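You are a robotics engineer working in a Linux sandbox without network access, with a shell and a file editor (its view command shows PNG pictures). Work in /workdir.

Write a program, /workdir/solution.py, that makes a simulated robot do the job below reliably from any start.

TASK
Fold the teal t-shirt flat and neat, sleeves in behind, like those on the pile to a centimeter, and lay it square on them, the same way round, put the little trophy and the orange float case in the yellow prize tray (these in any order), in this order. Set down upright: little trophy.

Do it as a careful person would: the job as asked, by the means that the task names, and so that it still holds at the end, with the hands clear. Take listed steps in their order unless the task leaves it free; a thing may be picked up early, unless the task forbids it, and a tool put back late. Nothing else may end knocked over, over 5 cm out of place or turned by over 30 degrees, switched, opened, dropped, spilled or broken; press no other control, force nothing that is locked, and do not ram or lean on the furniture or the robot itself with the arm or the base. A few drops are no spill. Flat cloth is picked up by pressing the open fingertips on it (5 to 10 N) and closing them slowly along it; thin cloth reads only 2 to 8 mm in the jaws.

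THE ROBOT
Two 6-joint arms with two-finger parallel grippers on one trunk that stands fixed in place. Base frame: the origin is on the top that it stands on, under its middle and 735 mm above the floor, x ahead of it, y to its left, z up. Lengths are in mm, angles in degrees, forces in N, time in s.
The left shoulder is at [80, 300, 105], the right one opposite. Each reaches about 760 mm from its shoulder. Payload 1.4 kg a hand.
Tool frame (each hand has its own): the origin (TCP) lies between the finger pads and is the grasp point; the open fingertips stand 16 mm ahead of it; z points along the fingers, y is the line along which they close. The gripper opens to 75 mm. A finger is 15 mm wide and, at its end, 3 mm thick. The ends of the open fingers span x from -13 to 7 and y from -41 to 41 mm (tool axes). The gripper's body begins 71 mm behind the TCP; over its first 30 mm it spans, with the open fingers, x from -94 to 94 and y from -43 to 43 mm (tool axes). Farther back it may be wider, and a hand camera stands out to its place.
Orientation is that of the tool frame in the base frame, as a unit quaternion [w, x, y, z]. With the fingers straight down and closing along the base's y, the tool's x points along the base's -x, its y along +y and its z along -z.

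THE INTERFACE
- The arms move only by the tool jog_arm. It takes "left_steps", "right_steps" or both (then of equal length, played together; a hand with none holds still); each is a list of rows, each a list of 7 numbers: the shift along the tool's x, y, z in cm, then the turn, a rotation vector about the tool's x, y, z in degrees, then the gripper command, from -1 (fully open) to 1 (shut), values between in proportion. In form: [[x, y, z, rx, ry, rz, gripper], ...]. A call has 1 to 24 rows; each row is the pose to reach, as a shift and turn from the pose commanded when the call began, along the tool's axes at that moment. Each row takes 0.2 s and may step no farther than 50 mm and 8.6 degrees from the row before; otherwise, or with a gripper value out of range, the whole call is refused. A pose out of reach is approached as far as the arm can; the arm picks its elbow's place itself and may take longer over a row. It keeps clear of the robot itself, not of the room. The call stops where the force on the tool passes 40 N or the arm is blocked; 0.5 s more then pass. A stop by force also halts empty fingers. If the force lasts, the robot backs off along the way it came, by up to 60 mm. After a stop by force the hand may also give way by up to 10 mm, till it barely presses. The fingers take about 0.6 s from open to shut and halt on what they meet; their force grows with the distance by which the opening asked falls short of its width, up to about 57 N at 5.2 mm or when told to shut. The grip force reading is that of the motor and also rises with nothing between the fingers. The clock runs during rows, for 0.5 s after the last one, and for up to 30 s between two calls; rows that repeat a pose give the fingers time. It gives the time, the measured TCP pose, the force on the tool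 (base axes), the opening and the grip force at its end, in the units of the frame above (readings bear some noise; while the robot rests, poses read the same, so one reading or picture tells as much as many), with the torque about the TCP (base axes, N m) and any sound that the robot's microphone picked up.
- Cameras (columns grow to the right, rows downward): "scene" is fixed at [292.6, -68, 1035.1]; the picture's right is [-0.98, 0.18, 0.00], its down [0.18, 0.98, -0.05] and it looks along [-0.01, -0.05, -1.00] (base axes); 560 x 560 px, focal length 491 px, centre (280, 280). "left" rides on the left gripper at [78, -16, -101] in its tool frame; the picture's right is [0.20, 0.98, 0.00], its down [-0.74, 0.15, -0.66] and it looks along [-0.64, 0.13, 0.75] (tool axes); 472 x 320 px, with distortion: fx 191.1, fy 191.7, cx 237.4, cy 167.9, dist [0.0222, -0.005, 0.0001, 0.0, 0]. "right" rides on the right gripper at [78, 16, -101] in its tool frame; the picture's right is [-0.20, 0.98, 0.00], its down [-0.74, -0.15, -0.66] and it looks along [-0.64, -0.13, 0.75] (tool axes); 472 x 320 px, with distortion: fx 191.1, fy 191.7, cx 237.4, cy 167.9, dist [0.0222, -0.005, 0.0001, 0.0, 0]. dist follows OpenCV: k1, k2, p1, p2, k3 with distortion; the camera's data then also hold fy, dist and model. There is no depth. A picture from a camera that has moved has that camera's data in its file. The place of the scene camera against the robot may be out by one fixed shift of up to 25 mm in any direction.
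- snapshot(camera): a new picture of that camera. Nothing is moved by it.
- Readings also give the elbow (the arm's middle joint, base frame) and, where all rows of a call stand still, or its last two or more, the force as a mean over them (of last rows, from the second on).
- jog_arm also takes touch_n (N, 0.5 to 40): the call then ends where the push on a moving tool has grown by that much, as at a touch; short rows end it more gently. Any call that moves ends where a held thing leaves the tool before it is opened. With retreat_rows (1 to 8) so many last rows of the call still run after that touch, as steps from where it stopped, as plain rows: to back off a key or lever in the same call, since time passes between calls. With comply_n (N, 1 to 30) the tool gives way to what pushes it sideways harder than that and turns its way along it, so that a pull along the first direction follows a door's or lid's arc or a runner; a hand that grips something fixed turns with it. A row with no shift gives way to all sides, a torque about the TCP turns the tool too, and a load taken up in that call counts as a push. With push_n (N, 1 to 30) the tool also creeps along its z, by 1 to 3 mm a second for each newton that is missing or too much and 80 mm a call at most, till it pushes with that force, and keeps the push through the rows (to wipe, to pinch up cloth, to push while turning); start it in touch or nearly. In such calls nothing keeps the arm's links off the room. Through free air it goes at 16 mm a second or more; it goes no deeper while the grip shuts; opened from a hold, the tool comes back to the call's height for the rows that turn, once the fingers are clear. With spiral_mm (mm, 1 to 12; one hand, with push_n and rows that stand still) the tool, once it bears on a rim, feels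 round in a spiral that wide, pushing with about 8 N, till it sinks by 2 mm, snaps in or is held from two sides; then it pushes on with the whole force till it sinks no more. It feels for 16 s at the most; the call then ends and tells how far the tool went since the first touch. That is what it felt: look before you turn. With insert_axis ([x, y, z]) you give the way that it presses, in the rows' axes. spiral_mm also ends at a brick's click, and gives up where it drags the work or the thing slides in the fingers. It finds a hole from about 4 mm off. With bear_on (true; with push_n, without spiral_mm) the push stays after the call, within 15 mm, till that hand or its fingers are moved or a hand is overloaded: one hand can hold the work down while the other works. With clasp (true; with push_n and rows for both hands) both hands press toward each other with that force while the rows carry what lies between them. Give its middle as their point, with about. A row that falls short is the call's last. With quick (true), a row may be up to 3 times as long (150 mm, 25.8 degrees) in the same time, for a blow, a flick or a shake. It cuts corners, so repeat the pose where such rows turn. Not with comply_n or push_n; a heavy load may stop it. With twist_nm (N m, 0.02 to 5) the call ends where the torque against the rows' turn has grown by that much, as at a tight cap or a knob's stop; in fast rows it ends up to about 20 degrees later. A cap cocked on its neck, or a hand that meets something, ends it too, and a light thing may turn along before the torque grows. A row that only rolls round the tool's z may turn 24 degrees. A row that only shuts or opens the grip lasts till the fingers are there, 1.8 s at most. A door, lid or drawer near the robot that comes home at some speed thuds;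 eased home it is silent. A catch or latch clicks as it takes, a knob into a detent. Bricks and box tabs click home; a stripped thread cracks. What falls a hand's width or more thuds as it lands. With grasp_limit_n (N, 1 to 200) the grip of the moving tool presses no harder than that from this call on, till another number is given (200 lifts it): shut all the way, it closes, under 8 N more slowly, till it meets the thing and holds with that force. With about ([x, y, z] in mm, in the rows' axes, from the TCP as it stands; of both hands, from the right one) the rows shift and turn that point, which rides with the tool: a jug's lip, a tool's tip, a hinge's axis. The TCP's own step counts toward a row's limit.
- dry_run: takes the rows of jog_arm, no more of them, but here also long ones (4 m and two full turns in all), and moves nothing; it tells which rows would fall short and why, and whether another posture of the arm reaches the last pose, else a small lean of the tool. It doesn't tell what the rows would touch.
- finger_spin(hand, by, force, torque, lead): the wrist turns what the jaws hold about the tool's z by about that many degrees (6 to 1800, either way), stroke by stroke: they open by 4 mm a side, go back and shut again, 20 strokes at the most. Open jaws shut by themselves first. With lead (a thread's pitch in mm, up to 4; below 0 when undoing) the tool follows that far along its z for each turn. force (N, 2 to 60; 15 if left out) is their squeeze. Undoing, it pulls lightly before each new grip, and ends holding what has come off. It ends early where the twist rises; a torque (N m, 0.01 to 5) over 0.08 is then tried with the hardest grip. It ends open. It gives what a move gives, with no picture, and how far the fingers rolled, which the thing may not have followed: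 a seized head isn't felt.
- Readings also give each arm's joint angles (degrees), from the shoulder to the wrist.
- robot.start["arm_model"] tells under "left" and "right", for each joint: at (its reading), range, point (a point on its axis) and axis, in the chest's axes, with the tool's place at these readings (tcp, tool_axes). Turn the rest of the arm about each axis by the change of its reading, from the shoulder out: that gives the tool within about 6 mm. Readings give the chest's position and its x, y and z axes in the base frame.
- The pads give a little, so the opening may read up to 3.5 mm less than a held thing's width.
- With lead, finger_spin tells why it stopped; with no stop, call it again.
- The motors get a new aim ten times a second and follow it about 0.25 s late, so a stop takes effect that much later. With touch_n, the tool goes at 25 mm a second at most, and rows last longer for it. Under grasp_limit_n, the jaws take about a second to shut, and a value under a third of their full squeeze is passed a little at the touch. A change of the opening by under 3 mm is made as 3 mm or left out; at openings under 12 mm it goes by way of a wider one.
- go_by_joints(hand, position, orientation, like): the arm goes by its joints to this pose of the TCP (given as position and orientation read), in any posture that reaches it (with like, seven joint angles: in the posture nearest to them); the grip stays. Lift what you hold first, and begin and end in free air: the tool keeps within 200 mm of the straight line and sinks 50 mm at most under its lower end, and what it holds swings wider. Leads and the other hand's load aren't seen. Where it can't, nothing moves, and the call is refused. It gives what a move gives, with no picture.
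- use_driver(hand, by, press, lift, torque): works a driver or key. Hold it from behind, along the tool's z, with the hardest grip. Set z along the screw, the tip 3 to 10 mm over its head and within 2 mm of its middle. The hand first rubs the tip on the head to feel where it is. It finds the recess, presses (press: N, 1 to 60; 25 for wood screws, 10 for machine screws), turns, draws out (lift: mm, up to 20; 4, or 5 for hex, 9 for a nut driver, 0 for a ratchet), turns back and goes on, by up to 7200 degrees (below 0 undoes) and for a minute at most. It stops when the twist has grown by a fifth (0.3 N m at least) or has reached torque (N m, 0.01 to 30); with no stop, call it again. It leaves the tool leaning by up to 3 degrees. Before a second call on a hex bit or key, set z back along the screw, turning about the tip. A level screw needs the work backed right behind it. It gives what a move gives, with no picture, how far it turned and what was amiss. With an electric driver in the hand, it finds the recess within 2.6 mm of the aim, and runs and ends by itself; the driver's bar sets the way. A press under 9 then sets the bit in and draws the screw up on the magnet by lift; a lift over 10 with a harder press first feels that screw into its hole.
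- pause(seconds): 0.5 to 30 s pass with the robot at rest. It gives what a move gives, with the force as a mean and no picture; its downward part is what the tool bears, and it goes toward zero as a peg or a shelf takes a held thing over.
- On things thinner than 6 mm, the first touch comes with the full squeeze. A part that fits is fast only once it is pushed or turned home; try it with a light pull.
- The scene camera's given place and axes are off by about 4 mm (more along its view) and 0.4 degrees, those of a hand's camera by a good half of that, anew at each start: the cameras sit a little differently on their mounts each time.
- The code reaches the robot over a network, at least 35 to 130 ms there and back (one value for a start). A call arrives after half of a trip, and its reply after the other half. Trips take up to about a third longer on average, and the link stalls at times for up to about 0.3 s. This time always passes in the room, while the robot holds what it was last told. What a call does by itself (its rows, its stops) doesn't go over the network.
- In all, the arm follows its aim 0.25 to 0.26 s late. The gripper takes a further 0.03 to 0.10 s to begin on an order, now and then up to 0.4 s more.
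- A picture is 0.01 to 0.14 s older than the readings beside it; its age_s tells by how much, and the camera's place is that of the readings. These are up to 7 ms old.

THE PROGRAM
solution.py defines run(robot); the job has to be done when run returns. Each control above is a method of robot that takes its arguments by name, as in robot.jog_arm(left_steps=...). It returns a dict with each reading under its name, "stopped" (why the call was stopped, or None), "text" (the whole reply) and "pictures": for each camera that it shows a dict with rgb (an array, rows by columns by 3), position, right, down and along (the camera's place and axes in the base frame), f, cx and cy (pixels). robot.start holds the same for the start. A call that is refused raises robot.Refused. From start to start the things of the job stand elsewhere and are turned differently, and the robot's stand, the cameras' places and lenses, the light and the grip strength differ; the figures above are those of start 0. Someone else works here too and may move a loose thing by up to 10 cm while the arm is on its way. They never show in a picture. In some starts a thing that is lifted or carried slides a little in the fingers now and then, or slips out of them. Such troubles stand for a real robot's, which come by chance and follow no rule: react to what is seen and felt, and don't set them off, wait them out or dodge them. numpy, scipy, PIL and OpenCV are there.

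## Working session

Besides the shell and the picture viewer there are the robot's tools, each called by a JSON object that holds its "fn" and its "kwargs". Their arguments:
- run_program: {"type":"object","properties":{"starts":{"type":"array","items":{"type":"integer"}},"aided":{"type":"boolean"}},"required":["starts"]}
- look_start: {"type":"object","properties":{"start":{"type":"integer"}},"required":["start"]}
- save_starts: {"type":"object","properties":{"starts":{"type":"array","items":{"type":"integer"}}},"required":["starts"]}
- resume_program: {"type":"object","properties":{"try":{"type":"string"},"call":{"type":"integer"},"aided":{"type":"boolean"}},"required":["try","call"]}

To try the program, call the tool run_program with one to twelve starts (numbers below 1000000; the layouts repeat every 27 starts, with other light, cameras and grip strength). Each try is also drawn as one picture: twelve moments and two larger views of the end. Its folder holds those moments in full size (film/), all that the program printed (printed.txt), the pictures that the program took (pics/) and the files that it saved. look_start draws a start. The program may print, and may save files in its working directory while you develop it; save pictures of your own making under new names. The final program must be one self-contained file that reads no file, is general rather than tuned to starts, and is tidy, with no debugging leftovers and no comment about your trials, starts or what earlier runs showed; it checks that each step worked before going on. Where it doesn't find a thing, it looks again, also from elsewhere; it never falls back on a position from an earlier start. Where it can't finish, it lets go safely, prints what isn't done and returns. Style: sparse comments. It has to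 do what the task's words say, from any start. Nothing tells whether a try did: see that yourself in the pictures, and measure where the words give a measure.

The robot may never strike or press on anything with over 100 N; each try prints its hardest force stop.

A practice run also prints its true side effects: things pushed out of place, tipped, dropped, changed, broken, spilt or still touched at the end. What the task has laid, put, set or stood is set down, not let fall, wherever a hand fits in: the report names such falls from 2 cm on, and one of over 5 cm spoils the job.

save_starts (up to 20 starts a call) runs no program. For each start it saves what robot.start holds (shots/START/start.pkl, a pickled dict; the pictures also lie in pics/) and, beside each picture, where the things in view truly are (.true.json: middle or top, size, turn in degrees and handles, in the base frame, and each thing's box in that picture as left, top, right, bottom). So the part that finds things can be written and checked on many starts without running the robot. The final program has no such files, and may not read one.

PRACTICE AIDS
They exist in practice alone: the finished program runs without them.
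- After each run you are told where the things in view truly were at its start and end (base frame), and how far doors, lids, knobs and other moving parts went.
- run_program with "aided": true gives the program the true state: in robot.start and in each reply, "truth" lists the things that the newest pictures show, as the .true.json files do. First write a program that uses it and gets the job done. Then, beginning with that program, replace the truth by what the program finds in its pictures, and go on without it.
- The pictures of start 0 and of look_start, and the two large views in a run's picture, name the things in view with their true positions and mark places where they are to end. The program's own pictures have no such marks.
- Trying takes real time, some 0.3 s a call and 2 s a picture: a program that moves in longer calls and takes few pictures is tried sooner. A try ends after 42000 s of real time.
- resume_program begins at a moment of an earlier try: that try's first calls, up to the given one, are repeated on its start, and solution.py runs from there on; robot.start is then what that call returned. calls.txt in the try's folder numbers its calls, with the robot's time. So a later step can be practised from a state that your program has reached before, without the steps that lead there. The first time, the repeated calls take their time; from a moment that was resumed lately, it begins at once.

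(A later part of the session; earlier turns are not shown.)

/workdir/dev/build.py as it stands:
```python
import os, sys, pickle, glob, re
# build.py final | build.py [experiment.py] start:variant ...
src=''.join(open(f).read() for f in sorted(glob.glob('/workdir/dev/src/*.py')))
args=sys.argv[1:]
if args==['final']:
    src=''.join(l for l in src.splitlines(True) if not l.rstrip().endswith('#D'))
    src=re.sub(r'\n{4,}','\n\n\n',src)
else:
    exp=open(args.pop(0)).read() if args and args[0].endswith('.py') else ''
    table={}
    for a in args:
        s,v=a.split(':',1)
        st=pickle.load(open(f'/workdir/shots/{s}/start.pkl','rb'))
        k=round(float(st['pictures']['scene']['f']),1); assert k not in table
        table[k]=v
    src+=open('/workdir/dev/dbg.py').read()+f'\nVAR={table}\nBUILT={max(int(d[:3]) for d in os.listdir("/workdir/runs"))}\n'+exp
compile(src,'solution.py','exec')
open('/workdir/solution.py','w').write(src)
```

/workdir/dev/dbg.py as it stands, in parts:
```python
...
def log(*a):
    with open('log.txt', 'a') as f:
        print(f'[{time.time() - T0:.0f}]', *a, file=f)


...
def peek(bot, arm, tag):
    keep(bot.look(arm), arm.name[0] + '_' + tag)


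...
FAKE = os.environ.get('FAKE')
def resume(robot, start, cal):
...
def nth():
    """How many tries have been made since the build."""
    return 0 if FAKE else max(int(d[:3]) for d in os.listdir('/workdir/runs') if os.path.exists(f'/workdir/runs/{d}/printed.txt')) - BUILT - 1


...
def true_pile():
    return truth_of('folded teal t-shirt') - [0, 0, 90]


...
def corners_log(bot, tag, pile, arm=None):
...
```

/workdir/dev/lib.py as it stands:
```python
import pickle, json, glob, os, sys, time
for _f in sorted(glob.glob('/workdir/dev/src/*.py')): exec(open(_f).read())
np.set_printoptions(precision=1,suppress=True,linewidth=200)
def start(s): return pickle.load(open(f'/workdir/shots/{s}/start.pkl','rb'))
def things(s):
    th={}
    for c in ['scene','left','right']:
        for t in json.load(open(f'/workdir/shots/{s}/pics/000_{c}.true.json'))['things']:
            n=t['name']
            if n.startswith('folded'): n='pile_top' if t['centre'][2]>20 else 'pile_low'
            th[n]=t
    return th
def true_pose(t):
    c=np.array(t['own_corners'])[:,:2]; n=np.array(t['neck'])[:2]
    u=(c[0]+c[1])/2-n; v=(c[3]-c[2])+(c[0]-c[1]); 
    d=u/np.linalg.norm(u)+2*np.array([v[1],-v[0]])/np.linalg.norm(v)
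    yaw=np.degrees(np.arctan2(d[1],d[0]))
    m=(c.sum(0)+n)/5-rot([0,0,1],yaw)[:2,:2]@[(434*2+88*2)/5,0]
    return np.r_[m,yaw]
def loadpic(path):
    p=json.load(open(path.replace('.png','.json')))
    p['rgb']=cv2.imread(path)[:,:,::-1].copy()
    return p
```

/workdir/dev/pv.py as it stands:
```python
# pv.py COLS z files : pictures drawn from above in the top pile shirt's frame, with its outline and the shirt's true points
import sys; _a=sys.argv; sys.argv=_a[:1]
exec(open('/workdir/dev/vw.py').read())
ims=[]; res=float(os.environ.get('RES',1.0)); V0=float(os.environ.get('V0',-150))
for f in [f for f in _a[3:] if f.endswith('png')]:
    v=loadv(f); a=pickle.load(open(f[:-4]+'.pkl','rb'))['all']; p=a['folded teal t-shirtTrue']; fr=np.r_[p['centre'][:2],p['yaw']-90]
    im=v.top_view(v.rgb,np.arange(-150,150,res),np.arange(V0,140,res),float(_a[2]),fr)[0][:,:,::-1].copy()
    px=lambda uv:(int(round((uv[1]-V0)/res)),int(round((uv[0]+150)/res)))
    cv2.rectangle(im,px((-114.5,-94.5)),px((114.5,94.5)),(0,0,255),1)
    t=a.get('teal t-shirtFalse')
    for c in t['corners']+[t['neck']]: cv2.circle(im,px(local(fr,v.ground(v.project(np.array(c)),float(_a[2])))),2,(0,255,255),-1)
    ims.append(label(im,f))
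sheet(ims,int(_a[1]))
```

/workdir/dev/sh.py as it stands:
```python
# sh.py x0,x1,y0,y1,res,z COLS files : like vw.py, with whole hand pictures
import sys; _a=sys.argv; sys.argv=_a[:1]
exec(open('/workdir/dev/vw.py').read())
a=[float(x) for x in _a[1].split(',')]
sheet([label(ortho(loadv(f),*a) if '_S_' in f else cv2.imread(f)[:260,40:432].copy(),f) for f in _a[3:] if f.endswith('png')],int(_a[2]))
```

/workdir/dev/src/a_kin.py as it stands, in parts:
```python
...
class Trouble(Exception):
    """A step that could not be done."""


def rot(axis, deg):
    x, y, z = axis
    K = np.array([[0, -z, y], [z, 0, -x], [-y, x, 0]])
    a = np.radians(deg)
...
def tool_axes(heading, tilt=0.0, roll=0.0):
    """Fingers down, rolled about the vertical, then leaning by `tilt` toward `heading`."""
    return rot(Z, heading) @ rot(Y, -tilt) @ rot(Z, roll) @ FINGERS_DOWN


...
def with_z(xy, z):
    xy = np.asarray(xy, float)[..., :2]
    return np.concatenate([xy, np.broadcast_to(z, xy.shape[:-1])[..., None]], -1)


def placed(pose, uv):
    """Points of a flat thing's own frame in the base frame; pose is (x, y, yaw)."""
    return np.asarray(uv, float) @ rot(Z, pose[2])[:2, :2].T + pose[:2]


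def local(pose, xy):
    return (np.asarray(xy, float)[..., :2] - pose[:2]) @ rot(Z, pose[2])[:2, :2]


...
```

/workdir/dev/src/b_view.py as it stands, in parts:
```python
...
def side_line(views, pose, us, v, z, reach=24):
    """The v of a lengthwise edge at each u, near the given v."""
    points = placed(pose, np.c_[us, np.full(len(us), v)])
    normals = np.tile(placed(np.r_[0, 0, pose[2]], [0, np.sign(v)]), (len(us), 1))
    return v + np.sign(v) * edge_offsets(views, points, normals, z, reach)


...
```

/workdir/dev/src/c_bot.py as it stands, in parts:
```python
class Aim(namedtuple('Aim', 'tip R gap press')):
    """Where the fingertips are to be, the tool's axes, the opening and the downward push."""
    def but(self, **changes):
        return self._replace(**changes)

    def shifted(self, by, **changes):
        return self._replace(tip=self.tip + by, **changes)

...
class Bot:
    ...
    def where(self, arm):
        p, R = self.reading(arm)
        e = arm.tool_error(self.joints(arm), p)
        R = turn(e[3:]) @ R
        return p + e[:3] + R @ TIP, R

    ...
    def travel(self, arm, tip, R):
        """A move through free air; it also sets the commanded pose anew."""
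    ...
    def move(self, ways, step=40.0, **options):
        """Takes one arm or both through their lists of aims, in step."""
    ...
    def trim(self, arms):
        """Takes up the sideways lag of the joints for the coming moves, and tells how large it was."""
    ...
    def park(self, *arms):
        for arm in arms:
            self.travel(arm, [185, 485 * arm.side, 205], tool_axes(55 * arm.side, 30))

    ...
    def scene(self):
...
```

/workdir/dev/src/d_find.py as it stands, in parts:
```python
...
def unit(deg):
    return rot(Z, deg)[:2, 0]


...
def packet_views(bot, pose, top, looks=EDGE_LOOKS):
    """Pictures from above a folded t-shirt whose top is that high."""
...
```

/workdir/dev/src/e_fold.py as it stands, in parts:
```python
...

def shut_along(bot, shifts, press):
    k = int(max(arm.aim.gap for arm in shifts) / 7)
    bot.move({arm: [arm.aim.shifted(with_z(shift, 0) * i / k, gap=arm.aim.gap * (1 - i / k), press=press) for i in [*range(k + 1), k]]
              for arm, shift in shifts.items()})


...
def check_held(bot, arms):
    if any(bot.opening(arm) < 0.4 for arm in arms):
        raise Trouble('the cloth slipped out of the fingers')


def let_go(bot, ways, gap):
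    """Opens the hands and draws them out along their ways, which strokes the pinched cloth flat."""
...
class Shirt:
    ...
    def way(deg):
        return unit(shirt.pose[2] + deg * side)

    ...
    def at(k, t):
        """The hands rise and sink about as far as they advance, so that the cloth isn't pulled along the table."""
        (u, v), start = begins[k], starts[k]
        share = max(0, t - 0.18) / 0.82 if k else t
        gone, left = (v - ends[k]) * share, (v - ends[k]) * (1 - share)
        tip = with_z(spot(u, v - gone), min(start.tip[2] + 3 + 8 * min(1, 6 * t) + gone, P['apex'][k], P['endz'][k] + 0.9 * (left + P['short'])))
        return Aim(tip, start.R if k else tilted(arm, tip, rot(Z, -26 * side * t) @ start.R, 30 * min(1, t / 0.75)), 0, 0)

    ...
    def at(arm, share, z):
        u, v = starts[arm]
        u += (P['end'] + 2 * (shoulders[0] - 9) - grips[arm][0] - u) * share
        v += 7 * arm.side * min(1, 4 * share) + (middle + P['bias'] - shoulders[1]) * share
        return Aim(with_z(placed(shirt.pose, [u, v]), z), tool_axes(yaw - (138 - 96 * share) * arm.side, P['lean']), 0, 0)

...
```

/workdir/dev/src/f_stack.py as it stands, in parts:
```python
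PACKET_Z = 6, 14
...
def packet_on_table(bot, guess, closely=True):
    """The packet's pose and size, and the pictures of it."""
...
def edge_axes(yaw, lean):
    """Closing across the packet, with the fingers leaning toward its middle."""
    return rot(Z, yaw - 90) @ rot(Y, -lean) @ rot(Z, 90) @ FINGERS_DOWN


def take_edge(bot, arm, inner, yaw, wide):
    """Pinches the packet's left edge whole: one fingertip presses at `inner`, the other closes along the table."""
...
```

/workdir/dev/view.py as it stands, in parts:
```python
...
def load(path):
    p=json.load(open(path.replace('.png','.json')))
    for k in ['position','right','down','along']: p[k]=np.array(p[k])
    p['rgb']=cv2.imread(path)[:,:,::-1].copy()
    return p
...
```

```bash
cd /workdir; cat > dev/sv.py <<'EOF'
# sv.py RUN starts : sleeve corners (relative to the neck, pile axes) at stages
import sys,glob,pickle; _a=sys.argv; sys.argv=_a[:1]
exec(open('/workdir/dev/lib.py').read())
for s in _a[2:]:
    d=f'/workdir/runs/{_a[1]}_start{s}/'; out=[]
    goals=[l.split('[')[2].split()[1] for l in open(d+'log.txt') if '] goal' in l]
    for tag,k in (('S_flap',0),('S_flap',-1),('S_half',0),('S_before',0),('l_edge',0),('l_over',0),('S_laid',0)):
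        fs=sorted(glob.glob(d+f'v/*_{tag}.pkl'))
        if not fs: continue
        a=pickle.load(open(fs[k],'rb'))['all']; t=a['teal t-shirtFalse']; yaw=a['folded teal t-shirtTrue']['yaw']-90
        fr=np.r_[t['neck'][:2],0 if tag=='S_flap' else 180 if tag=='S_half' else yaw]
        c=np.array(t['own_corners'])[2:]; l=np.c_[local(fr,c),c[:,2]]
        if tag=='S_flap': l[:,1]*=-1
        out.append(tag[2:6]+' '+' '.join('%3.0f,%4.0f,%3.0f'%tuple(p) for p in l))
    print(s.ljust(2),'first',goals[0][:4].ljust(4),' |'.join(out[1:]))
EOF
python3 dev/sv.py 045 0 6 7 9 12 14 15 16 20 21 22 24
```

```text
0  first 55.  flap  96, -26, 17  89,  64, 15 |half  77, -42, 25 130,  11,  5 |befo  75, -36, 21 128,  16,  5 |edge  75, -36, 21 128,  15,  5 |over  65, -40, 62  96,  -6, 82 |laid  75, -29, 60 107,   3, 46
6  first -55. flap  96, -58, 17  94,  32, 11 |half  97, -24,  5  70,  39, 14 |befo  93, -36,  5  77,  29, 13 |edge  93, -38,  5  77,  28, 13 |over  67, -24, 48  46, -19,110 |laid  89, -42, 46  69,  15, 58
7  first -55. flap  92, -64, 14  92,  27, 14 |half 109, -13,  7  71,  39, 16 |befo 107, -18,  6  72,  32, 15 |edge 108, -21,  6  74,  32, 14 |over  88, -20, 66  52, -14,127 |laid 106, -22, 47  72,  33, 61
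9  first 55.  flap  99, -23, 15 101,  50, 12 |half  77, -46, 19 110,  15, 12 |befo  80, -38, 16 111,  23,  5 |edge  80, -39, 16 111,  23,  5 |over  60, -44, 56  83,  -9, 92 |laid  74, -35, 62  96,  15, 47
12 first -60. flap  94, -47, 22  93,  35, 13 |half 110, -15,  9  66,  29, 23 |befo 110, -14,  5  65,  28, 23 |edge 109, -16,  5  66,  27, 23 |over  85, -20, 63  35, -25, 92 |laid 104, -20, 46  52,   3, 55
14 first -55. flap  98, -48, 17  95,  27, 13 |half 111,  -3,  5  74,  33, 13 |befo 105, -16,  5  72,  17, 13 |edge 107, -15,  5  74,  19, 13 |over  86, -21, 76  45, -23, 96 |laid  96,  -9, 47  54,   2, 57
15 first -55. flap 101, -53, 24 101,  32,  8 |half 109, -18,  6  70,  28, 25 |befo 116, -17,  5  79,  25, 26 |edge 112, -19,  5  75,  26, 22 |over  93, -20, 64  58, -22,107 |laid  88, -20, 47  51,  15, 63
16 first -55. flap  97, -49, 18  91,  23, 15 |half 100, -25,  8  75,  30, 12 |befo  96, -35,  7  76,  19, 13 |edge  97, -36,  7  77,  19, 12 |over  74, -10, 57  54, -20, 86 |laid  96, -26, 46  73,  -9, 56
20 first 55.  flap  95, -18, 16  89,  62, 21 |half  67, -47, 21 122,  -8, 13 |befo  70, -43, 21 124,  -1,  8 |edge  70, -43, 21 124,  -1,  8 |over  55, -42, 62  86,  -6, 71 |laid  77, -37, 60 114, -13, 47
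21 first 55.  flap  90, -38,  9  98,  59, 21 |half  70, -37, 20 115,  20, 12 |befo  72, -36, 16 116,  18, 10 |edge  72, -36, 17 117,  16, 11 |over  74, -31, 56 107,  -5, 88 |laid  76, -36, 60 111,   5, 51
22 first -55. flap  97, -50, 21  95,  29, 14 |half 119,  -8,  6  72,  40, 21 |befo 117, -16,  5  73,  31, 19 |edge 117, -18,  5  74,  31, 18 |over 106, -13, 76  60, -20,109 |laid 111, -13, 46  58,   1, 57
24 first -55. flap  95, -44, 26  94,  29, 11 |half 104, -14,  5  58,  27, 15 |befo 103, -15,  5  57,  21, 14 |edge 103, -16,  5  58,  22, 14 |over  82, -17, 70  25, -31, 76 |laid 102,  -5, 46  40, -15, 50
```

```bash
cd /workdir; cat > dev/e24.py <<'EOF'


def side_looks(bot, pile):
    arm = bot.left
    for uv, heading in (((0, -150), 90), ((-165, -10), 0)):
        with suppress(Trouble):
            tip = with_z(placed(pile, uv), 45)
            R = tool_axes(pile[2] + heading, 32)
            bot.travel(arm, tip + 70 * Z, R)
            bot.move({arm: [Aim(tip, R, 75, 0)]})
            peek(bot, arm, 'side')
            bot.move({arm: [Aim(tip + 70 * Z, R, 75, 0)]})
    bot.park(arm)


def transfer(bot, pile, pose, views, path, along=-8, bite=36, wide=48, aim=(-6, 8), step=25, quick=False, out=25):
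    arm = bot.left
    edge = 94 if FAKE else np.nanmedian(side_line(views, pose, np.arange(-28.0, 13, 4), 94, PACKET_Z))
    take_edge(bot, arm, placed(pose, [along, edge - bite]), pose[2], wide)
    first, last = (local(frame, bot.where(arm)[0])[1] for frame in (pile, pose))
    last += aim[1]
    for k, part in enumerate(path(first, last)):
        bot.move({arm: [Aim(with_z(placed(pile, [along + aim[0], v]), z), edge_axes(pile[2], lean), 0, 0) for v, z, lean in part]}, step=step, **(dict(quick=True) if quick else {}))
        bot.trim([arm])
        peek(bot, arm, f'p{k}'); corners_log(bot, f'mid{k}', pile)
    log('CORN hand', local(pile, bot.where(arm)[0]), last)
    let_go(bot, {arm: out * unit(pile[2] + 90)}, 24)
    corners_log(bot, 'laid', pile)


def run(robot):
    bot = resume(robot, 20, '045_start20')
    bot.scene()
    pile = true_pile()
    pose, size, views = packet_on_table(bot, np.array([496.6, 172.2, -2.6]), False)
    corners_log(bot, 'before', pile)
    V = [dict(path=lambda a, b: [[(a, 20, 35), (a + 15, 55, 45), (-125, 78, 50), (-30, 80, 55)], [(b - 20, 66, 55)], [(b, 56, 50)]]),
         dict(path=lambda a, b: [[(a, 25, 35), (a + 15, 75, 45), (-130, 108, 50), (-30, 112, 55)], [(b - 40, 100, 55), (b - 12, 70, 55)], [(b, 56, 50)]]),
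         ][int(os.environ.get('V', nth()))]
    transfer(bot, pile, pose, views, **V)
    bot.move({bot.left: [bot.left.aim.but(gap=72)]})
    packet_views(bot, pile, 70)
    side_looks(bot, pile)
EOF
python3 dev/build.py dev/e24.py; timeout 200 python3 dev/fake.py 20 2>&1 | tail
```

```text
[1] edge gap 3.5 z -6.617453727950082 [-3.6  9.5 -3.3]
[2] CORN hand [-14.   75.3] 75.29685292656724
20 calls 29 t 35
```

{"fn": "resume_program", "kwargs": {"try": "045_start20", "call": 187, "aided": true}}

```text
start 20: the program crashed; ended at 220 s after 11 calls; force stops 0; side effects: derby shirt is still touched; picture: runs/046_start20/film.png
truly, at the start (base frame, mm): teal t-shirt middle [369.0, 33.0, 2.0], its own corners (two of the hem, then the upper outer ends) [[597.0, 205.0, 2.0], [604.0, -128.0, 2.0], [260.0, -222.0, 3.0], [248.0, 283.0, 3.0]], the middle of its top edge [166.0, 28.0, 2.0], 100% lying open; little trophy middle [464.0, -251.0, 26.0], turned 54.0 degrees; derby tray top [350.0, -281.0, 4.0], turned 88.0 degrees; orange float case middle [537.0, -281.0, 11.0], turned -127.0 degrees; yellow prize tray middle [350.0, -281.0, 14.0], turned 88.0 degrees; folded teal t-shirt middle [514.0, 445.0, 31.0], turned 88.0 degrees; folded teal t-shirt middle [515.0, 444.0, 10.0], turned 85.0 degrees; spoon case middle [442.0, 607.0, 8.0], turned 82.0 degrees; jig case middle [532.0, 610.0, 8.0], turned 96.0 degrees; flat box left side middle [449.0, 691.0, 2.0], turned to 0.0 degrees (shut 90.0, open 0.0); flat box left front ear middle [545.0, 691.0, 2.0], turned to -0.0 degrees (shut 90.0, open 0.0)
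truly, at the end (base frame, mm): teal t-shirt middle [500.0, 174.0, 12.0], its own corners (two of the hem, then the upper outer ends) [[405.0, 139.0, 10.0], [409.0, 200.0, 12.0], [459.0, 136.0, 17.0], [508.0, 210.0, 8.0]], the middle of its top edge [391.0, 184.0, 3.0], 27% lying open; little trophy middle [464.0, -251.0, 26.0], turned 54.0 degrees; derby tray top [350.0, -281.0, 4.0], turned 88.0 degrees; orange float case middle [537.0, -281.0, 11.0], turned -127.0 degrees; folded teal t-shirt middle [515.0, 444.0, 10.0], turned 85.0 degrees; folded teal t-shirt middle [514.0, 445.0, 31.0], turned 88.0 degrees; yellow prize tray middle [350.0, -281.0, 14.0], turned 88.0 degrees; spoon case middle [442.0, 607.0, 8.0], turned 82.0 degrees; jig case middle [532.0, 610.0, 8.0], turned 96.0 degrees; flat box left side middle [449.0, 691.0, 2.0], turned to 0.0 degrees (shut 90.0, open 0.0); flat box left front ear middle [545.0, 691.0, 2.0], turned to -0.0 degrees (shut 90.0, open 0.0)
truly, parts that move: flat box left side turns from 90 (shut) to 0 (open) degrees: 0 at the start, 0 to 0 on the way, 0 at the end; flat box left front ear turns from 90 (shut) to 0 (open) degrees: -0 at the start, -0 to -0 on the way, -0 at the end; flat box front wall turns from 90 (shut) to 0 (open) degrees: -0 at the start, -0 to -0 on the way, -0 at the end; flat box wall top turns from 90 (shut) to 0 (open) degrees: -0 at the start, -0 to -0 on the way, -0 at the end; flat box inner wall turns from 90 (shut) to 0 (open) degrees: 0 at the start, 0 to 0 on the way, 0 at the end
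Traceback (most recent call last):
  File "solution.py", line 1829, in run
    transfer(bot, pile, pose, views, **V)
    ~~~~~~~~^^^^^^^^^^^^^^^^^^^^^^^^^^^^^
  File "solution.py", line 1808, in transfer
    take_edge(bot, arm, placed(pose, [along, edge - bite]), pose[2], wide)
    ~~~~~~~~~^^^^^^^^^^^^^^^^^^^^^^^^^^^^^^^^^^^^^^^^^^^^^^^^^^^^^^^^^^^^^
  File "solution.py", line 1313, in take_edge
    bot.move({arm: [at(gap, z, 6) for gap in (*range(wide, 26, -6), 21, 17, 14, 12, 10, 6, 0, 0)]})
    ~~~~~~~~^^^^^^^^^^^^^^^^^^^^^^^^^^^^^^^^^^^^^^^^^^^^^^^^^^^^^^^^^^^^^^^^^^^^^^^^^^^^^^^^^^^^^^^
  File "solution.py", line 560, in move
    self.check(plans)
    ~~~~~~~~~~^^^^^^^
  File "solution.py", line 1677, in check
    _check(self, arms)
    ~~~~~~^^^^^^^^^^^^
  File "solution.py", line 576, in check
    raise Trouble('a move was cut short: ' + (self.read['stopped'] or 'out of reach'))
<run_path>.Trouble: a move was cut short: stopped in row 9 (left hand): the held thing left the tool; the commanded pose is now the measured one
```

```bash
cd /workdir; cut -c1-220 runs/046_start20/log.txt; cat runs/046_start20/calls.txt | tail -12; grep -h -B4 -A3 'held thing' runs/045_start0/log.txt | cut -c1-200 | head -20
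```

```text
[1934]  t=210.6 l aim=[185. 485. 205.] d=[ 0.   1.  -1.1] dr=[-0.3  0.4  0.2] F=[1.1 0.6 1.4] gap=69.6 gf=0.0 
[1936]  t=211.4 r aim=[ 185. -485.  205.] d=[ 1.1 -1.1  0.2] dr=[-0.3 -0.   0.3] F=[-0.2 -0.6 -0.3] gap=70.3 gf=0.1 
[1938] pic v/01_S_packet
[1938] spot [492.6 172.2  -2.6] 0.8824237560192616
[1938] packet [491.1 172.9  -0.2] [224.4 196.4] 0.8824237560192616
[1938] STATE packet centre [ 9.9 -0.8] neck [-98.1   7.9] top 36.0 corners [-85.  -36.1 -82.2  20.9 -31.  -39.   16.8  38.2] pile [ 22.1 272.2  -1.8] [ 23.1 271.2  -4.8]
[1939] pic v/02_S_before
[1939] CORN before [ -93 -373    2] [  97 -356   21] [  88 -180   21] [-107 -183   25] neck [-112. -268.    2.] hem [ -97. -312.   10.  -96. -255.   11.] top 36.0 pile [0. 0.] 0
[1943]  t=213.5 l aim=[483.3 255.8  93.5] d=[ 2.1 -1.1  1.7] dr=[ 0.1 -0.7 -0.3] F=[-14.1  -0.9  -4.3] gap=69.6 gf=0.1 
[1945]  t=214.8 l aim=[483.3 255.8  58.5] d=[-0.6 -1.4 -0.7] dr=[-0.3 -1.3 -0.2] F=[-10.    0.8  -2.7] gap=47.5 gf=0.1 
[1947]  t=215.6 l aim=[483.3 255.8  43.5] d=[0.8 0.2 3.6] dr=[-0.  -0.5 -0. ] F=[0.1 0.3 1.5] gap=47.5 gf=0.0 
[1960]  t=216.8 l aim=[483.3 255.8   3.5] d=[-1.3  1.4 -2.1] dr=[ 0.2  0.1 -0.1] F=[12.5 -0.5  4.6] gap=47.5 gf=0.2 
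[2026]  t=219.7 l aim=[483.3 235.3   0.2] d=[-1.6  4.9  6.5] dr=[-0.1  0.6  0.8] F=[1.9 0.6 1.6] gap=13.2 gf=0.0 stopped in row 9 (left hand): the held thing left the tool; the commanded pose is now the measured one
[2026] ['stopped in row 9 (left hand): the held thing left the tool; the commanded pose is now the measured one']
187 208.7 s snapshot
188 209.8 s pause
189 210.6 s go_by_joints
190 211.4 s go_by_joints
191 211.5 s snapshot
192 211.7 s snapshot
193 211.8 s snapshot
194 213.5 s go_by_joints
195 214.8 s jog_arm
196 215.6 s jog_arm
197 216.8 s jog_arm
198 219.7 s jog_arm
[5109]  t=331.7 r aim=[ 572.5 -217.6    3.9] d=[-1.7  0.5  0.6] dr=[-0.   0.   0.1] F=[4.4 0.4 0.3] gap=65.7 gf=0.1 
[5123]  t=335.3 r aim=[ 572.5 -217.6    3.9] d=[-0.7 -0.1 -0.3] dr=[ 0.  -0.1  0.2] F=[ 1.5 -0.2  0.1] gap=33.5 gf=16.3 
[5128]  t=336.7 r aim=[ 572.5 -217.6    3.9] d=[-0.7 -0.1 -0.3] dr=[ 0.  -0.1  0.2] F=[ 1.5 -0.4  0.2] gap=33.5 gf=16.7 
[5128] grip little trophy [ 572.5 -217.6    3.6] gap 33.5 tilt 24.000000000000004
[5135]  t=338.4 r aim=[ 572.5 -217.6   43.6] d=[-3.2 -0.1 -7.6] dr=[-0.1  0.8  0.2] F=[-5.3 -0.2 -0.3] gap=28.5 gf=16.4 stopped in row 3 (right hand): the held thing left the tool; the commanded pose 
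[5135] ['stopped in row 3 (right hand): the held thing left the tool; the commanded pose is now the measured one']
[5135] trouble a move was cut short: stopped in row 3 (right hand): the held thing left the tool; the commanded pose is now the measured one
[5137]  t=339.2 r aim=[ 569.3 -217.7    5. ] d=[-0.   1.  31.3] dr=[ 0.  -0.1  0.1] F=[-1.4  0.2  0.3] gap=28.5 gf=16.6 stopped in row 1 (right hand): the force on the tool changed by as much as was a
[5137] ["stopped in row 1 (right hand): the force on the tool changed by as much as was asked; the commanded pose now lies on the row's line, as far along as the tool got"]
[5140]  t=340.1 l aim=[185. 485. 205.] d=[ 0.2 -0.2 -1.2] dr=[-0.3  0.4 -0.1] F=[-0.2 -0.1 -0.6] gap=71.6 gf=0.0 
```

```bash
cd /workdir; python3 - <<'EOF'
p='dev/src/f_stack.py'; s=open(p).read()
s=s.replace("    bot.move({arm: [at(gap, z, 6) for gap in (*range(wide, 26, -6), 21, 17, 14, 12, 10, 6, 0, 0)]})\n","    shut(bot, {arm: [at(gap, z, 6) for gap in (*range(wide, 26, -6), 25, 21, 17, 13.5, 10, 5, 0, 0)]})\n")
open(p,'w').write(s)
p='dev/src/e_fold.py'; s=open(p).read()
s=s.replace('''def shut_along(bot, shifts, press):
    k = int(max(arm.aim.gap for arm in shifts) / 7)
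    bot.move({arm: [arm.aim.shifted(with_z(shift, 0) * i / k, gap=arm.aim.gap * (1 - i / k), press=press) for i in [*range(k + 1), k]]
              for arm, shift in shifts.items()})
''','''def shut(bot, ways):
    """Closes the fingers on cloth; a layer that springs out of them ends the call early, and the rest follows."""
    try:
        bot.move(ways)
    except Slip:
        bot.move({arm: way[-2:] for arm, way in ways.items()})


def shut_along(bot, shifts, press):
    k = int(max(arm.aim.gap for arm in shifts) / 7)
    shut(bot, {arm: [arm.aim.shifted(with_z(shift, 0) * i / k, gap=arm.aim.gap * (1 - i / k), press=press) for i in [*range(k + 1), k]]
               for arm, shift in shifts.items()})
''')
s=s.replace("raise Trouble('the cloth slipped out of the fingers')","raise Slip('the cloth slipped out of the fingers')")
open(p,'w').write(s)
p='dev/src/a_kin.py'; s=open(p).read()
s=s.replace('''    """A step that could not be done."""
''','''    """A step that could not be done."""


class Slip(Trouble):
    """What a hand held has left it."""
''')
open(p,'w').write(s)
p='dev/src/c_bot.py'; s=open(p).read()
s=s.replace('''            raise Trouble('a move was cut short: ' + (self.read['stopped'] or 'out of reach'))''','''            why = self.read['stopped'] or 'out of reach'
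            raise (Slip if 'left the tool' in why else Trouble)('a move was cut short: ' + why)''')
open(p,'w').write(s)
EOF
python3 dev/build.py dev/e24.py
```

```text
(no output)
```

{"fn": "resume_program", "kwargs": {"try": "045_start20", "call": 187, "aided": true}}

```text
start 20: the program ran to its end; ended at 250 s after 41 calls; force stops 0; side effects: none; picture: runs/047_start20/film.png
truly, at the start (base frame, mm): teal t-shirt middle [369.0, 33.0, 2.0], its own corners (two of the hem, then the upper outer ends) [[597.0, 205.0, 2.0], [604.0, -128.0, 2.0], [260.0, -222.0, 3.0], [248.0, 283.0, 3.0]], the middle of its top edge [166.0, 28.0, 2.0], 100% lying open; little trophy middle [464.0, -251.0, 26.0], turned 54.0 degrees; derby tray top [350.0, -281.0, 4.0], turned 88.0 degrees; orange float case middle [537.0, -281.0, 11.0], turned -127.0 degrees; yellow prize tray middle [350.0, -281.0, 14.0], turned 88.0 degrees; folded teal t-shirt middle [514.0, 445.0, 31.0], turned 88.0 degrees; folded teal t-shirt middle [515.0, 444.0, 10.0], turned 85.0 degrees; spoon case middle [442.0, 607.0, 8.0], turned 82.0 degrees; jig case middle [532.0, 610.0, 8.0], turned 96.0 degrees; flat box left side middle [449.0, 691.0, 2.0], turned to 0.0 degrees (shut 90.0, open 0.0); flat box left front ear middle [545.0, 691.0, 2.0], turned to -0.0 degrees (shut 90.0, open 0.0)
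truly, at the end (base frame, mm): teal t-shirt middle [519.0, 436.0, 54.0], its own corners (two of the hem, then the upper outer ends) [[423.0, 408.0, 51.0], [438.0, 470.0, 62.0], [479.0, 406.0, 56.0], [534.0, 471.0, 55.0]], the middle of its top edge [411.0, 461.0, 45.0], 26% lying open; little trophy middle [464.0, -251.0, 26.0], turned 54.0 degrees; derby tray top [350.0, -281.0, 4.0], turned 88.0 degrees; orange float case middle [537.0, -281.0, 11.0], turned -127.0 degrees; sinker tin middle [352.0, 605.0, 8.0], turned 90.0 degrees; yellow prize tray middle [350.0, -281.0, 14.0], turned 88.0 degrees; flat box left back ear middle [355.0, 691.0, 2.0], turned to 0.0 degrees (shut 90.0, open 0.0); spoon case middle [442.0, 607.0, 8.0], turned 82.0 degrees; folded teal t-shirt middle [514.0, 458.0, 31.0], turned 87.0 degrees; folded teal t-shirt middle [515.0, 450.0, 10.0], turned 84.0 degrees; flat box left side middle [449.0, 691.0, 2.0], turned to 0.0 degrees (shut 90.0, open 0.0); jig case middle [532.0, 610.0, 8.0], turned 96.0 degrees
truly, parts that move: flat box left side turns from 90 (shut) to 0 (open) degrees: 0 at the start, 0 to 0 on the way, 0 at the end; flat box left front ear turns from 90 (shut) to 0 (open) degrees: -0 at the start, -0 to -0 on the way, -0 at the end; flat box left lid wing turns from 90 (shut) to 0 (open) degrees: 0 at the start, 0 to 0 on the way, 0 at the end; flat box left back ear turns from 90 (shut) to 0 (open) degrees: 0 at the start, 0 to 0 on the way, 0 at the end; flat box lid flap turns from 90 (shut) to 0 (open) degrees: 0 at the start, 0 to 0 on the way, 0 at the end; flat box lid turns from 90 (shut) to 0 (open) degrees: -0 at the start, -0 to -0 on the way, -0 at the end; flat box back wall turns from 90 (shut) to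 0 (open) degrees: -0 at the start, -0 to -0 on the way, -0 at the end; flat box front wall turns from 90 (shut) to 0 (open) degrees: -0 at the start, -0 to -0 on the way, -0 at the end
```

{"fn": "resume_program", "kwargs": {"try": "045_start20", "call": 187, "aided": true}}

```text
start 20: the program ran to its end; ended at 255 s after 41 calls; force stops 0; side effects: none; picture: runs/048_start20/film.png
truly, at the start (base frame, mm): teal t-shirt middle [369.0, 33.0, 2.0], its own corners (two of the hem, then the upper outer ends) [[597.0, 205.0, 2.0], [604.0, -128.0, 2.0], [260.0, -222.0, 3.0], [248.0, 283.0, 3.0]], the middle of its top edge [166.0, 28.0, 2.0], 100% lying open; little trophy middle [464.0, -251.0, 26.0], turned 54.0 degrees; derby tray top [350.0, -281.0, 4.0], turned 88.0 degrees; orange float case middle [537.0, -281.0, 11.0], turned -127.0 degrees; yellow prize tray middle [350.0, -281.0, 14.0], turned 88.0 degrees; folded teal t-shirt middle [514.0, 445.0, 31.0], turned 88.0 degrees; folded teal t-shirt middle [515.0, 444.0, 10.0], turned 85.0 degrees; spoon case middle [442.0, 607.0, 8.0], turned 82.0 degrees; jig case middle [532.0, 610.0, 8.0], turned 96.0 degrees; flat box left side middle [449.0, 691.0, 2.0], turned to 0.0 degrees (shut 90.0, open 0.0); flat box left front ear middle [545.0, 691.0, 2.0], turned to -0.0 degrees (shut 90.0, open 0.0)
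truly, at the end (base frame, mm): teal t-shirt middle [526.0, 442.0, 57.0], its own corners (two of the hem, then the upper outer ends) [[437.0, 398.0, 52.0], [441.0, 469.0, 60.0], [492.0, 409.0, 55.0], [533.0, 477.0, 57.0]], the middle of its top edge [419.0, 456.0, 46.0], 26% lying open; little trophy middle [464.0, -251.0, 26.0], turned 54.0 degrees; derby tray top [350.0, -281.0, 4.0], turned 88.0 degrees; orange float case middle [537.0, -281.0, 11.0], turned -127.0 degrees; sinker tin middle [352.0, 605.0, 8.0], turned 90.0 degrees; yellow prize tray middle [350.0, -281.0, 14.0], turned 88.0 degrees; flat box left back ear middle [355.0, 691.0, 2.0], turned to 0.0 degrees (shut 90.0, open 0.0); spoon case middle [442.0, 607.0, 8.0], turned 82.0 degrees; folded teal t-shirt middle [514.0, 445.0, 31.0], turned 88.0 degrees; folded teal t-shirt middle [515.0, 444.0, 10.0], turned 85.0 degrees; flat box left side middle [449.0, 691.0, 2.0], turned to 0.0 degrees (shut 90.0, open 0.0); jig case middle [532.0, 610.0, 8.0], turned 96.0 degrees
truly, parts that move: flat box left side turns from 90 (shut) to 0 (open) degrees: 0 at the start, 0 to 0 on the way, 0 at the end; flat box left front ear turns from 90 (shut) to 0 (open) degrees: -0 at the start, -0 to -0 on the way, -0 at the end; flat box left lid wing turns from 90 (shut) to 0 (open) degrees: 0 at the start, 0 to 0 on the way, 0 at the end; flat box left back ear turns from 90 (shut) to 0 (open) degrees: 0 at the start, 0 to 0 on the way, 0 at the end; flat box lid flap turns from 90 (shut) to 0 (open) degrees: 0 at the start, 0 to 0 on the way, 0 at the end; flat box lid turns from 90 (shut) to 0 (open) degrees: -0 at the start, -0 to -0 on the way, -0 at the end; flat box back wall turns from 90 (shut) to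 0 (open) degrees: -0 at the start, -0 to -0 on the way, -0 at the end; flat box front wall turns from 90 (shut) to 0 (open) degrees: -0 at the start, -0 to -0 on the way, -0 at the end
```

```bash
cd /workdir; cat > dev/z.sh <<'EOF'
# z.sh RUN... : transfer experiments
fs=""
for r in "$@"; do d=$(ls -d runs/${r}_*); echo "== $r"; grep -hE 'CORN (before|mid|laid|onpile|stroke)|edge gap|FAILED|stopped' $d/log.txt | cut -d' ' -f2- | sed 's/CORN //' | cut -c1-190 | grep -v "${SKIP:-^before}"; fs="$fs $(ls $d/v/*{l_p?,l_side}.png | sort -V)"; ps="$ps $(ls $d/v/*l_packet.png | sort -V | tail -3)"; done
python3 dev/pv.py 6 52 $ps; cp dev/o.png /tmp/a.png; python3 dev/sh.py 0,1,0,1,1,0 5 $fs
python3 -c "
import cv2,numpy as np
a,b=cv2.imread('/tmp/a.png'),cv2.imread('dev/o.png'); w=1740; b=cv2.resize(b,None,fx=w/b.shape[1],fy=w/b.shape[1],interpolation=cv2.INTER_AREA)
cv2.imwrite('dev/o.png',np.vstack([cv2.copyMakeBorder(x,0,0,0,w-x.shape[1],0) for x in (a,b)]))"
EOF
SKIP=zzz bash dev/z.sh 047 048
```

```text
== 047
before [ -93 -373    2] [  97 -356   21] [  88 -180   21] [-107 -183   25] neck [-112. -268.    2.] hem [ -97. -312.   10.  -96. -255.   11.] top 36.0 pile [0. 0.] 0
edge gap 5.9 z -2.077085806020394 [-2.   6.   1.3]
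mid0 [ -80 -189   14] [ 100 -169   38] [ 67 -12  78] [-91 -33  53] neck [-104.  -86.   43.] hem [ -86. -129.   18.  -82.  -76.   58.] top 115.0 pile [0. 0.] 0
mid1 [-110  -90   59] [  78 -120   63] [74 54 62] [-71  62  55] neck [-106.   -6.   51.] hem [-91. -56.  51. -78.   5.  65.] top 111.0 pile [-0.5 13. ] -1
mid2 [-93 -98  32] [  83 -103   60] [79 71 56] [-71  79  55] neck [-103.   13.   56.] hem [-90. -40.  52. -74.  23.  68.] top 104.0 pile [-0.5 13. ] -1
laid [-93 -95  30] [  90 -102   59] [99 74 57] [-77  76  58] neck [-103.   12.   45.] hem [-90. -40.  51. -77.  22.  62.] top 81.0 pile [-0.5 13. ] -1
== 048
before [ -93 -373    2] [  97 -356   21] [  88 -180   21] [-107 -183   25] neck [-112. -268.    2.] hem [ -97. -312.   10.  -96. -255.   11.] top 36.0 pile [0. 0.] 0
edge gap 6.3 z -2.1693145901835056 [-1.3  7.   1.3]
mid0 [ -58 -181   13] [ 111 -147   54] [37  9 98] [-68  -8  62] neck [-95. -77.  42.] hem [ -72. -125.   20.  -75.  -70.   56.] top 148.0 pile [0. 0.] 0
mid1 [ -69 -117   32] [110 -86  71] [45 81 73] [-76  57  47] neck [-95.  -3.  48.] hem [-73. -60.  53. -72.  11.  63.] top 122.0 pile [0. 0.] 0
mid2 [ -71 -109   38] [109 -78  72] [52 91 64] [-80  67  46] neck [-97.   8.  51.] hem [-74. -49.  52. -72.  24.  63.] top 109.0 pile [0. 0.] 0
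laid [ -71 -110   38] [115 -74  77] [68 98 54] [-85  64  50] neck [-95.   8.  46.] hem [-75. -50.  52. -74.  21.  60.] top 91.0 pile [0. 0.] 0
```

View /workdir/dev/o.png

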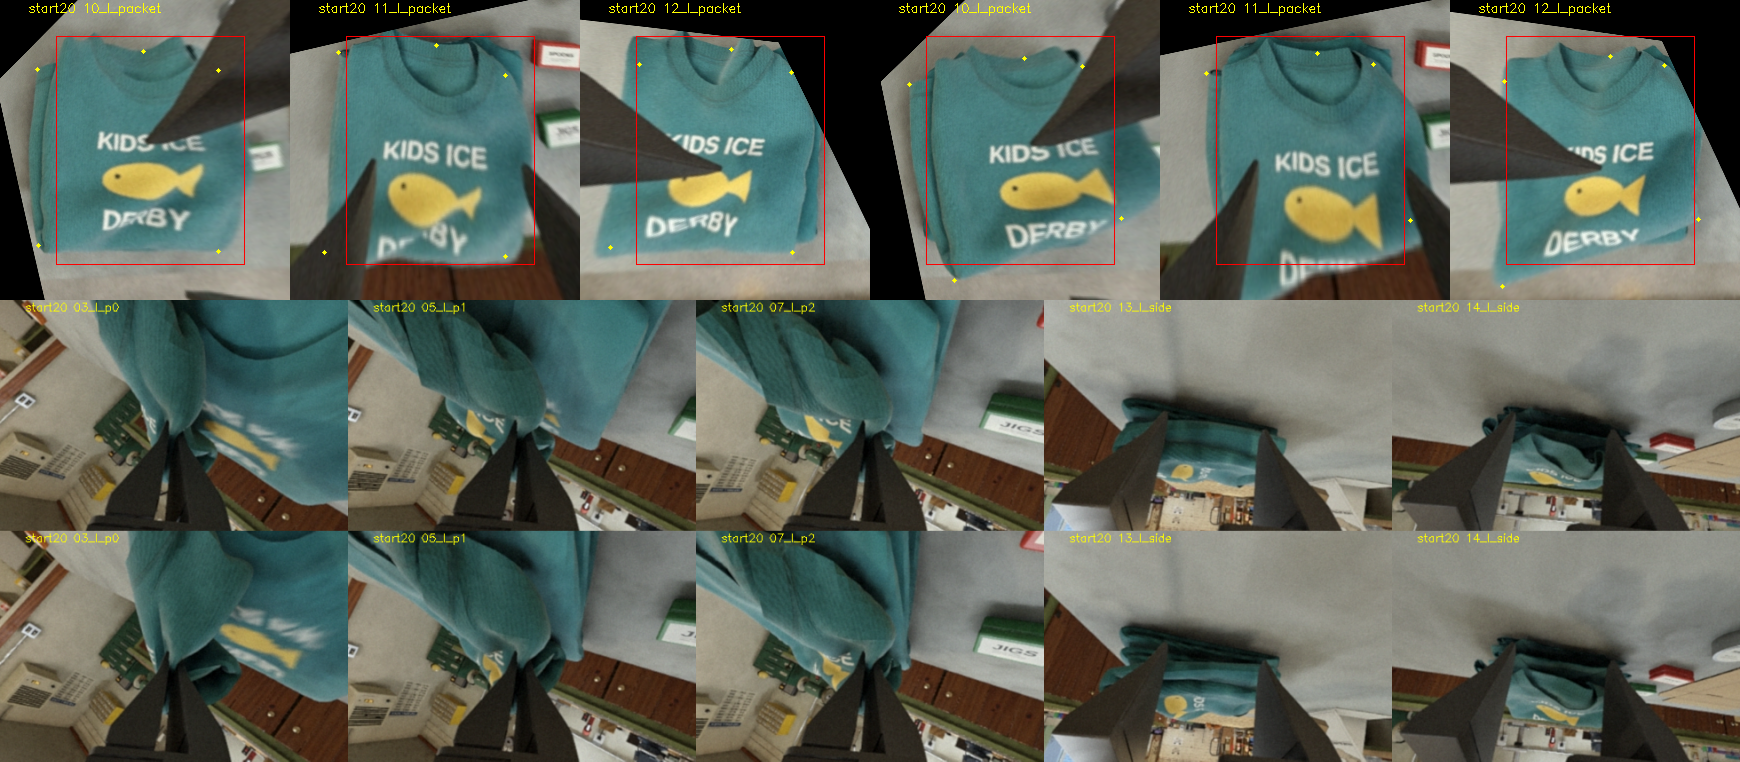

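```bash
cd /workdir; python3 - <<'EOF'
p='dev/e24.py'; s=open(p).read()
a=s.index("    V = ["); b=s.index("][int(os")
s=s[:a]+'''    V = [dict(path=lambda a, b: [[(a, 20, 15), (a + 15, 55, 0), (-125, 85, 0), (-30, 95, 0)], [(b - 35, 92, 0), (b - 15, 70, 10)], [(b, 56, 25)]], aim=(-4, 8)),
         dict(path=lambda a, b: [[(a, 25, 15), (a + 15, 75, 0), (-130, 112, -15), (-30, 122, -15)], [(b - 45, 115, -10), (b - 15, 72, 5)], [(b, 56, 25)]], aim=(-4, 8)),
         '''+s[b:]
open(p,'w').write(s)
EOF
python3 dev/build.py dev/e24.py
```

```text
(no output)
```

{"fn": "resume_program", "kwargs": {"try": "045_start20", "call": 187, "aided": true}}

```text
start 20: the program ran to its end; ended at 249 s after 41 calls; force stops 0; side effects: none; picture: runs/049_start20/film.png
truly, at the start (base frame, mm): teal t-shirt middle [369.0, 33.0, 2.0], its own corners (two of the hem, then the upper outer ends) [[597.0, 205.0, 2.0], [604.0, -128.0, 2.0], [260.0, -222.0, 3.0], [248.0, 283.0, 3.0]], the middle of its top edge [166.0, 28.0, 2.0], 100% lying open; little trophy middle [464.0, -251.0, 26.0], turned 54.0 degrees; derby tray top [350.0, -281.0, 4.0], turned 88.0 degrees; orange float case middle [537.0, -281.0, 11.0], turned -127.0 degrees; yellow prize tray middle [350.0, -281.0, 14.0], turned 88.0 degrees; folded teal t-shirt middle [514.0, 445.0, 31.0], turned 88.0 degrees; folded teal t-shirt middle [515.0, 444.0, 10.0], turned 85.0 degrees; spoon case middle [442.0, 607.0, 8.0], turned 82.0 degrees; jig case middle [532.0, 610.0, 8.0], turned 96.0 degrees; flat box left side middle [449.0, 691.0, 2.0], turned to 0.0 degrees (shut 90.0, open 0.0); flat box left front ear middle [545.0, 691.0, 2.0], turned to -0.0 degrees (shut 90.0, open 0.0)
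truly, at the end (base frame, mm): teal t-shirt middle [525.0, 447.0, 53.0], its own corners (two of the hem, then the upper outer ends) [[431.0, 410.0, 52.0], [436.0, 475.0, 54.0], [482.0, 412.0, 56.0], [533.0, 487.0, 49.0]], the middle of its top edge [414.0, 456.0, 43.0], 27% lying open; little trophy middle [464.0, -251.0, 26.0], turned 54.0 degrees; derby tray top [350.0, -281.0, 4.0], turned 88.0 degrees; orange float case middle [537.0, -281.0, 11.0], turned -127.0 degrees; sinker tin middle [352.0, 605.0, 8.0], turned 90.0 degrees; yellow prize tray middle [350.0, -281.0, 14.0], turned 88.0 degrees; flat box left back ear middle [355.0, 691.0, 2.0], turned to 0.0 degrees (shut 90.0, open 0.0); spoon case middle [442.0, 607.0, 8.0], turned 82.0 degrees; folded teal t-shirt middle [514.0, 456.0, 31.0], turned 88.0 degrees; folded teal t-shirt middle [515.0, 445.0, 10.0], turned 85.0 degrees; flat box left side middle [449.0, 691.0, 2.0], turned to 0.0 degrees (shut 90.0, open 0.0); jig case middle [532.0, 610.0, 8.0], turned 96.0 degrees
truly, parts that move: flat box left side turns from 90 (shut) to 0 (open) degrees: 0 at the start, 0 to 0 on the way, 0 at the end; flat box left front ear turns from 90 (shut) to 0 (open) degrees: -0 at the start, -0 to -0 on the way, -0 at the end; flat box left lid wing turns from 90 (shut) to 0 (open) degrees: 0 at the start, 0 to 0 on the way, 0 at the end; flat box left back ear turns from 90 (shut) to 0 (open) degrees: 0 at the start, 0 to 0 on the way, 0 at the end; flat box lid flap turns from 90 (shut) to 0 (open) degrees: 0 at the start, 0 to 0 on the way, 0 at the end; flat box lid turns from 90 (shut) to 0 (open) degrees: -0 at the start, -0 to -0 on the way, -0 at the end; flat box back wall turns from 90 (shut) to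 0 (open) degrees: -0 at the start, -0 to -0 on the way, -0 at the end; flat box front wall turns from 90 (shut) to 0 (open) degrees: -0 at the start, -0 to -0 on the way, -0 at the end
```

{"fn": "resume_program", "kwargs": {"try": "045_start20", "call": 187, "aided": true}}

```text
start 20: the program ran to its end; ended at 255 s after 41 calls; force stops 0; side effects: none; picture: runs/050_start20/film.png
truly, at the start (base frame, mm): teal t-shirt middle [369.0, 33.0, 2.0], its own corners (two of the hem, then the upper outer ends) [[597.0, 205.0, 2.0], [604.0, -128.0, 2.0], [260.0, -222.0, 3.0], [248.0, 283.0, 3.0]], the middle of its top edge [166.0, 28.0, 2.0], 100% lying open; little trophy middle [464.0, -251.0, 26.0], turned 54.0 degrees; derby tray top [350.0, -281.0, 4.0], turned 88.0 degrees; orange float case middle [537.0, -281.0, 11.0], turned -127.0 degrees; yellow prize tray middle [350.0, -281.0, 14.0], turned 88.0 degrees; folded teal t-shirt middle [514.0, 445.0, 31.0], turned 88.0 degrees; folded teal t-shirt middle [515.0, 444.0, 10.0], turned 85.0 degrees; spoon case middle [442.0, 607.0, 8.0], turned 82.0 degrees; jig case middle [532.0, 610.0, 8.0], turned 96.0 degrees; flat box left side middle [449.0, 691.0, 2.0], turned to 0.0 degrees (shut 90.0, open 0.0); flat box left front ear middle [545.0, 691.0, 2.0], turned to -0.0 degrees (shut 90.0, open 0.0)
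truly, at the end (base frame, mm): teal t-shirt middle [523.0, 448.0, 54.0], its own corners (two of the hem, then the upper outer ends) [[427.0, 414.0, 51.0], [435.0, 480.0, 52.0], [479.0, 414.0, 55.0], [533.0, 487.0, 49.0]], the middle of its top edge [414.0, 459.0, 43.0], 28% lying open; little trophy middle [464.0, -251.0, 26.0], turned 54.0 degrees; derby tray top [350.0, -281.0, 4.0], turned 88.0 degrees; orange float case middle [537.0, -281.0, 11.0], turned -127.0 degrees; sinker tin middle [352.0, 605.0, 8.0], turned 90.0 degrees; yellow prize tray middle [350.0, -281.0, 14.0], turned 88.0 degrees; flat box left back ear middle [355.0, 691.0, 2.0], turned to 0.0 degrees (shut 90.0, open 0.0); spoon case middle [442.0, 607.0, 8.0], turned 82.0 degrees; folded teal t-shirt middle [514.0, 445.0, 31.0], turned 88.0 degrees; folded teal t-shirt middle [515.0, 444.0, 10.0], turned 85.0 degrees; flat box left side middle [449.0, 691.0, 2.0], turned to 0.0 degrees (shut 90.0, open 0.0); jig case middle [532.0, 610.0, 8.0], turned 96.0 degrees
truly, parts that move: flat box left side turns from 90 (shut) to 0 (open) degrees: 0 at the start, 0 to 0 on the way, 0 at the end; flat box left front ear turns from 90 (shut) to 0 (open) degrees: -0 at the start, -0 to -0 on the way, -0 at the end; flat box left lid wing turns from 90 (shut) to 0 (open) degrees: 0 at the start, 0 to 0 on the way, 0 at the end; flat box left back ear turns from 90 (shut) to 0 (open) degrees: 0 at the start, 0 to 0 on the way, 0 at the end; flat box lid flap turns from 90 (shut) to 0 (open) degrees: 0 at the start, 0 to 0 on the way, 0 at the end; flat box lid turns from 90 (shut) to 0 (open) degrees: -0 at the start, -0 to -0 on the way, -0 at the end; flat box back wall turns from 90 (shut) to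 0 (open) degrees: -0 at the start, -0 to -0 on the way, -0 at the end; flat box front wall turns from 90 (shut) to 0 (open) degrees: -0 at the start, -0 to -0 on the way, -0 at the end
```

```bash
cd /workdir; bash dev/z.sh 049 050
```

```text
== 049
edge gap 5.6 z -1.4795342064786468 [-0.8  4.6  2.2]
mid0 [ -79 -176   13] [ 110 -162   22] [79 -7 84] [-110  -30   58] neck [-102.  -82.   43.] hem [ -83. -118.   21.  -82.  -69.   55.] top 125.0 pile [0. 0.] 0
mid1 [-97 -90  62] [109 -93  60] [80 77 70] [-87  81  70] neck [-102.   -4.   43.] hem [-83. -49.  52. -81.  16.  53.] top 112.0 pile [-0.4 11. ] 0
mid2 [-79 -98  38] [110 -80  69] [80 91 60] [-86  97  59] neck [-100.    9.   43.] hem [-82. -38.  52. -79.  26.  53.] top 103.0 pile [-0.4 11. ] 0
laid [-79 -99  38] [112 -80  65] [101  95  60] [-89  96  47] neck [-100.    8.   43.] hem [-82. -38.  52. -79.  27.  54.] top 78.0 pile [-0.4 11. ] 0
== 050
edge gap 5.9 z -1.995627172184511 [-1.9  5.8  1.3]
mid0 [ -95 -143   18] [ 110 -144   21] [ 76  -1 116] [-110  -25   90] neck [-97. -65.  54.] hem [ -82. -106.   33.  -81.  -57.   73.] top 152.0 pile [0. 0.] 0
mid1 [ -84 -103   44] [106 -89  63] [81 81 72] [-85  86  76] neck [-100.    4.   43.] hem [-86. -40.  52. -81.  24.  52.] top 116.0 pile [0. 0.] 0
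mid2 [ -85 -100   53] [104 -83  68] [81 89 60] [-85  99  62] neck [-100.   11.   43.] hem [-85. -34.  52. -79.  31.  52.] top 105.0 pile [0. 0.] 0
laid [ -85 -100   53] [107 -84  64] [102  93  59] [-89  99  48] neck [-100.   11.   43.] hem [-86. -34.  51. -80.  32.  52.] top 77.0 pile [0. 0.] 0
```

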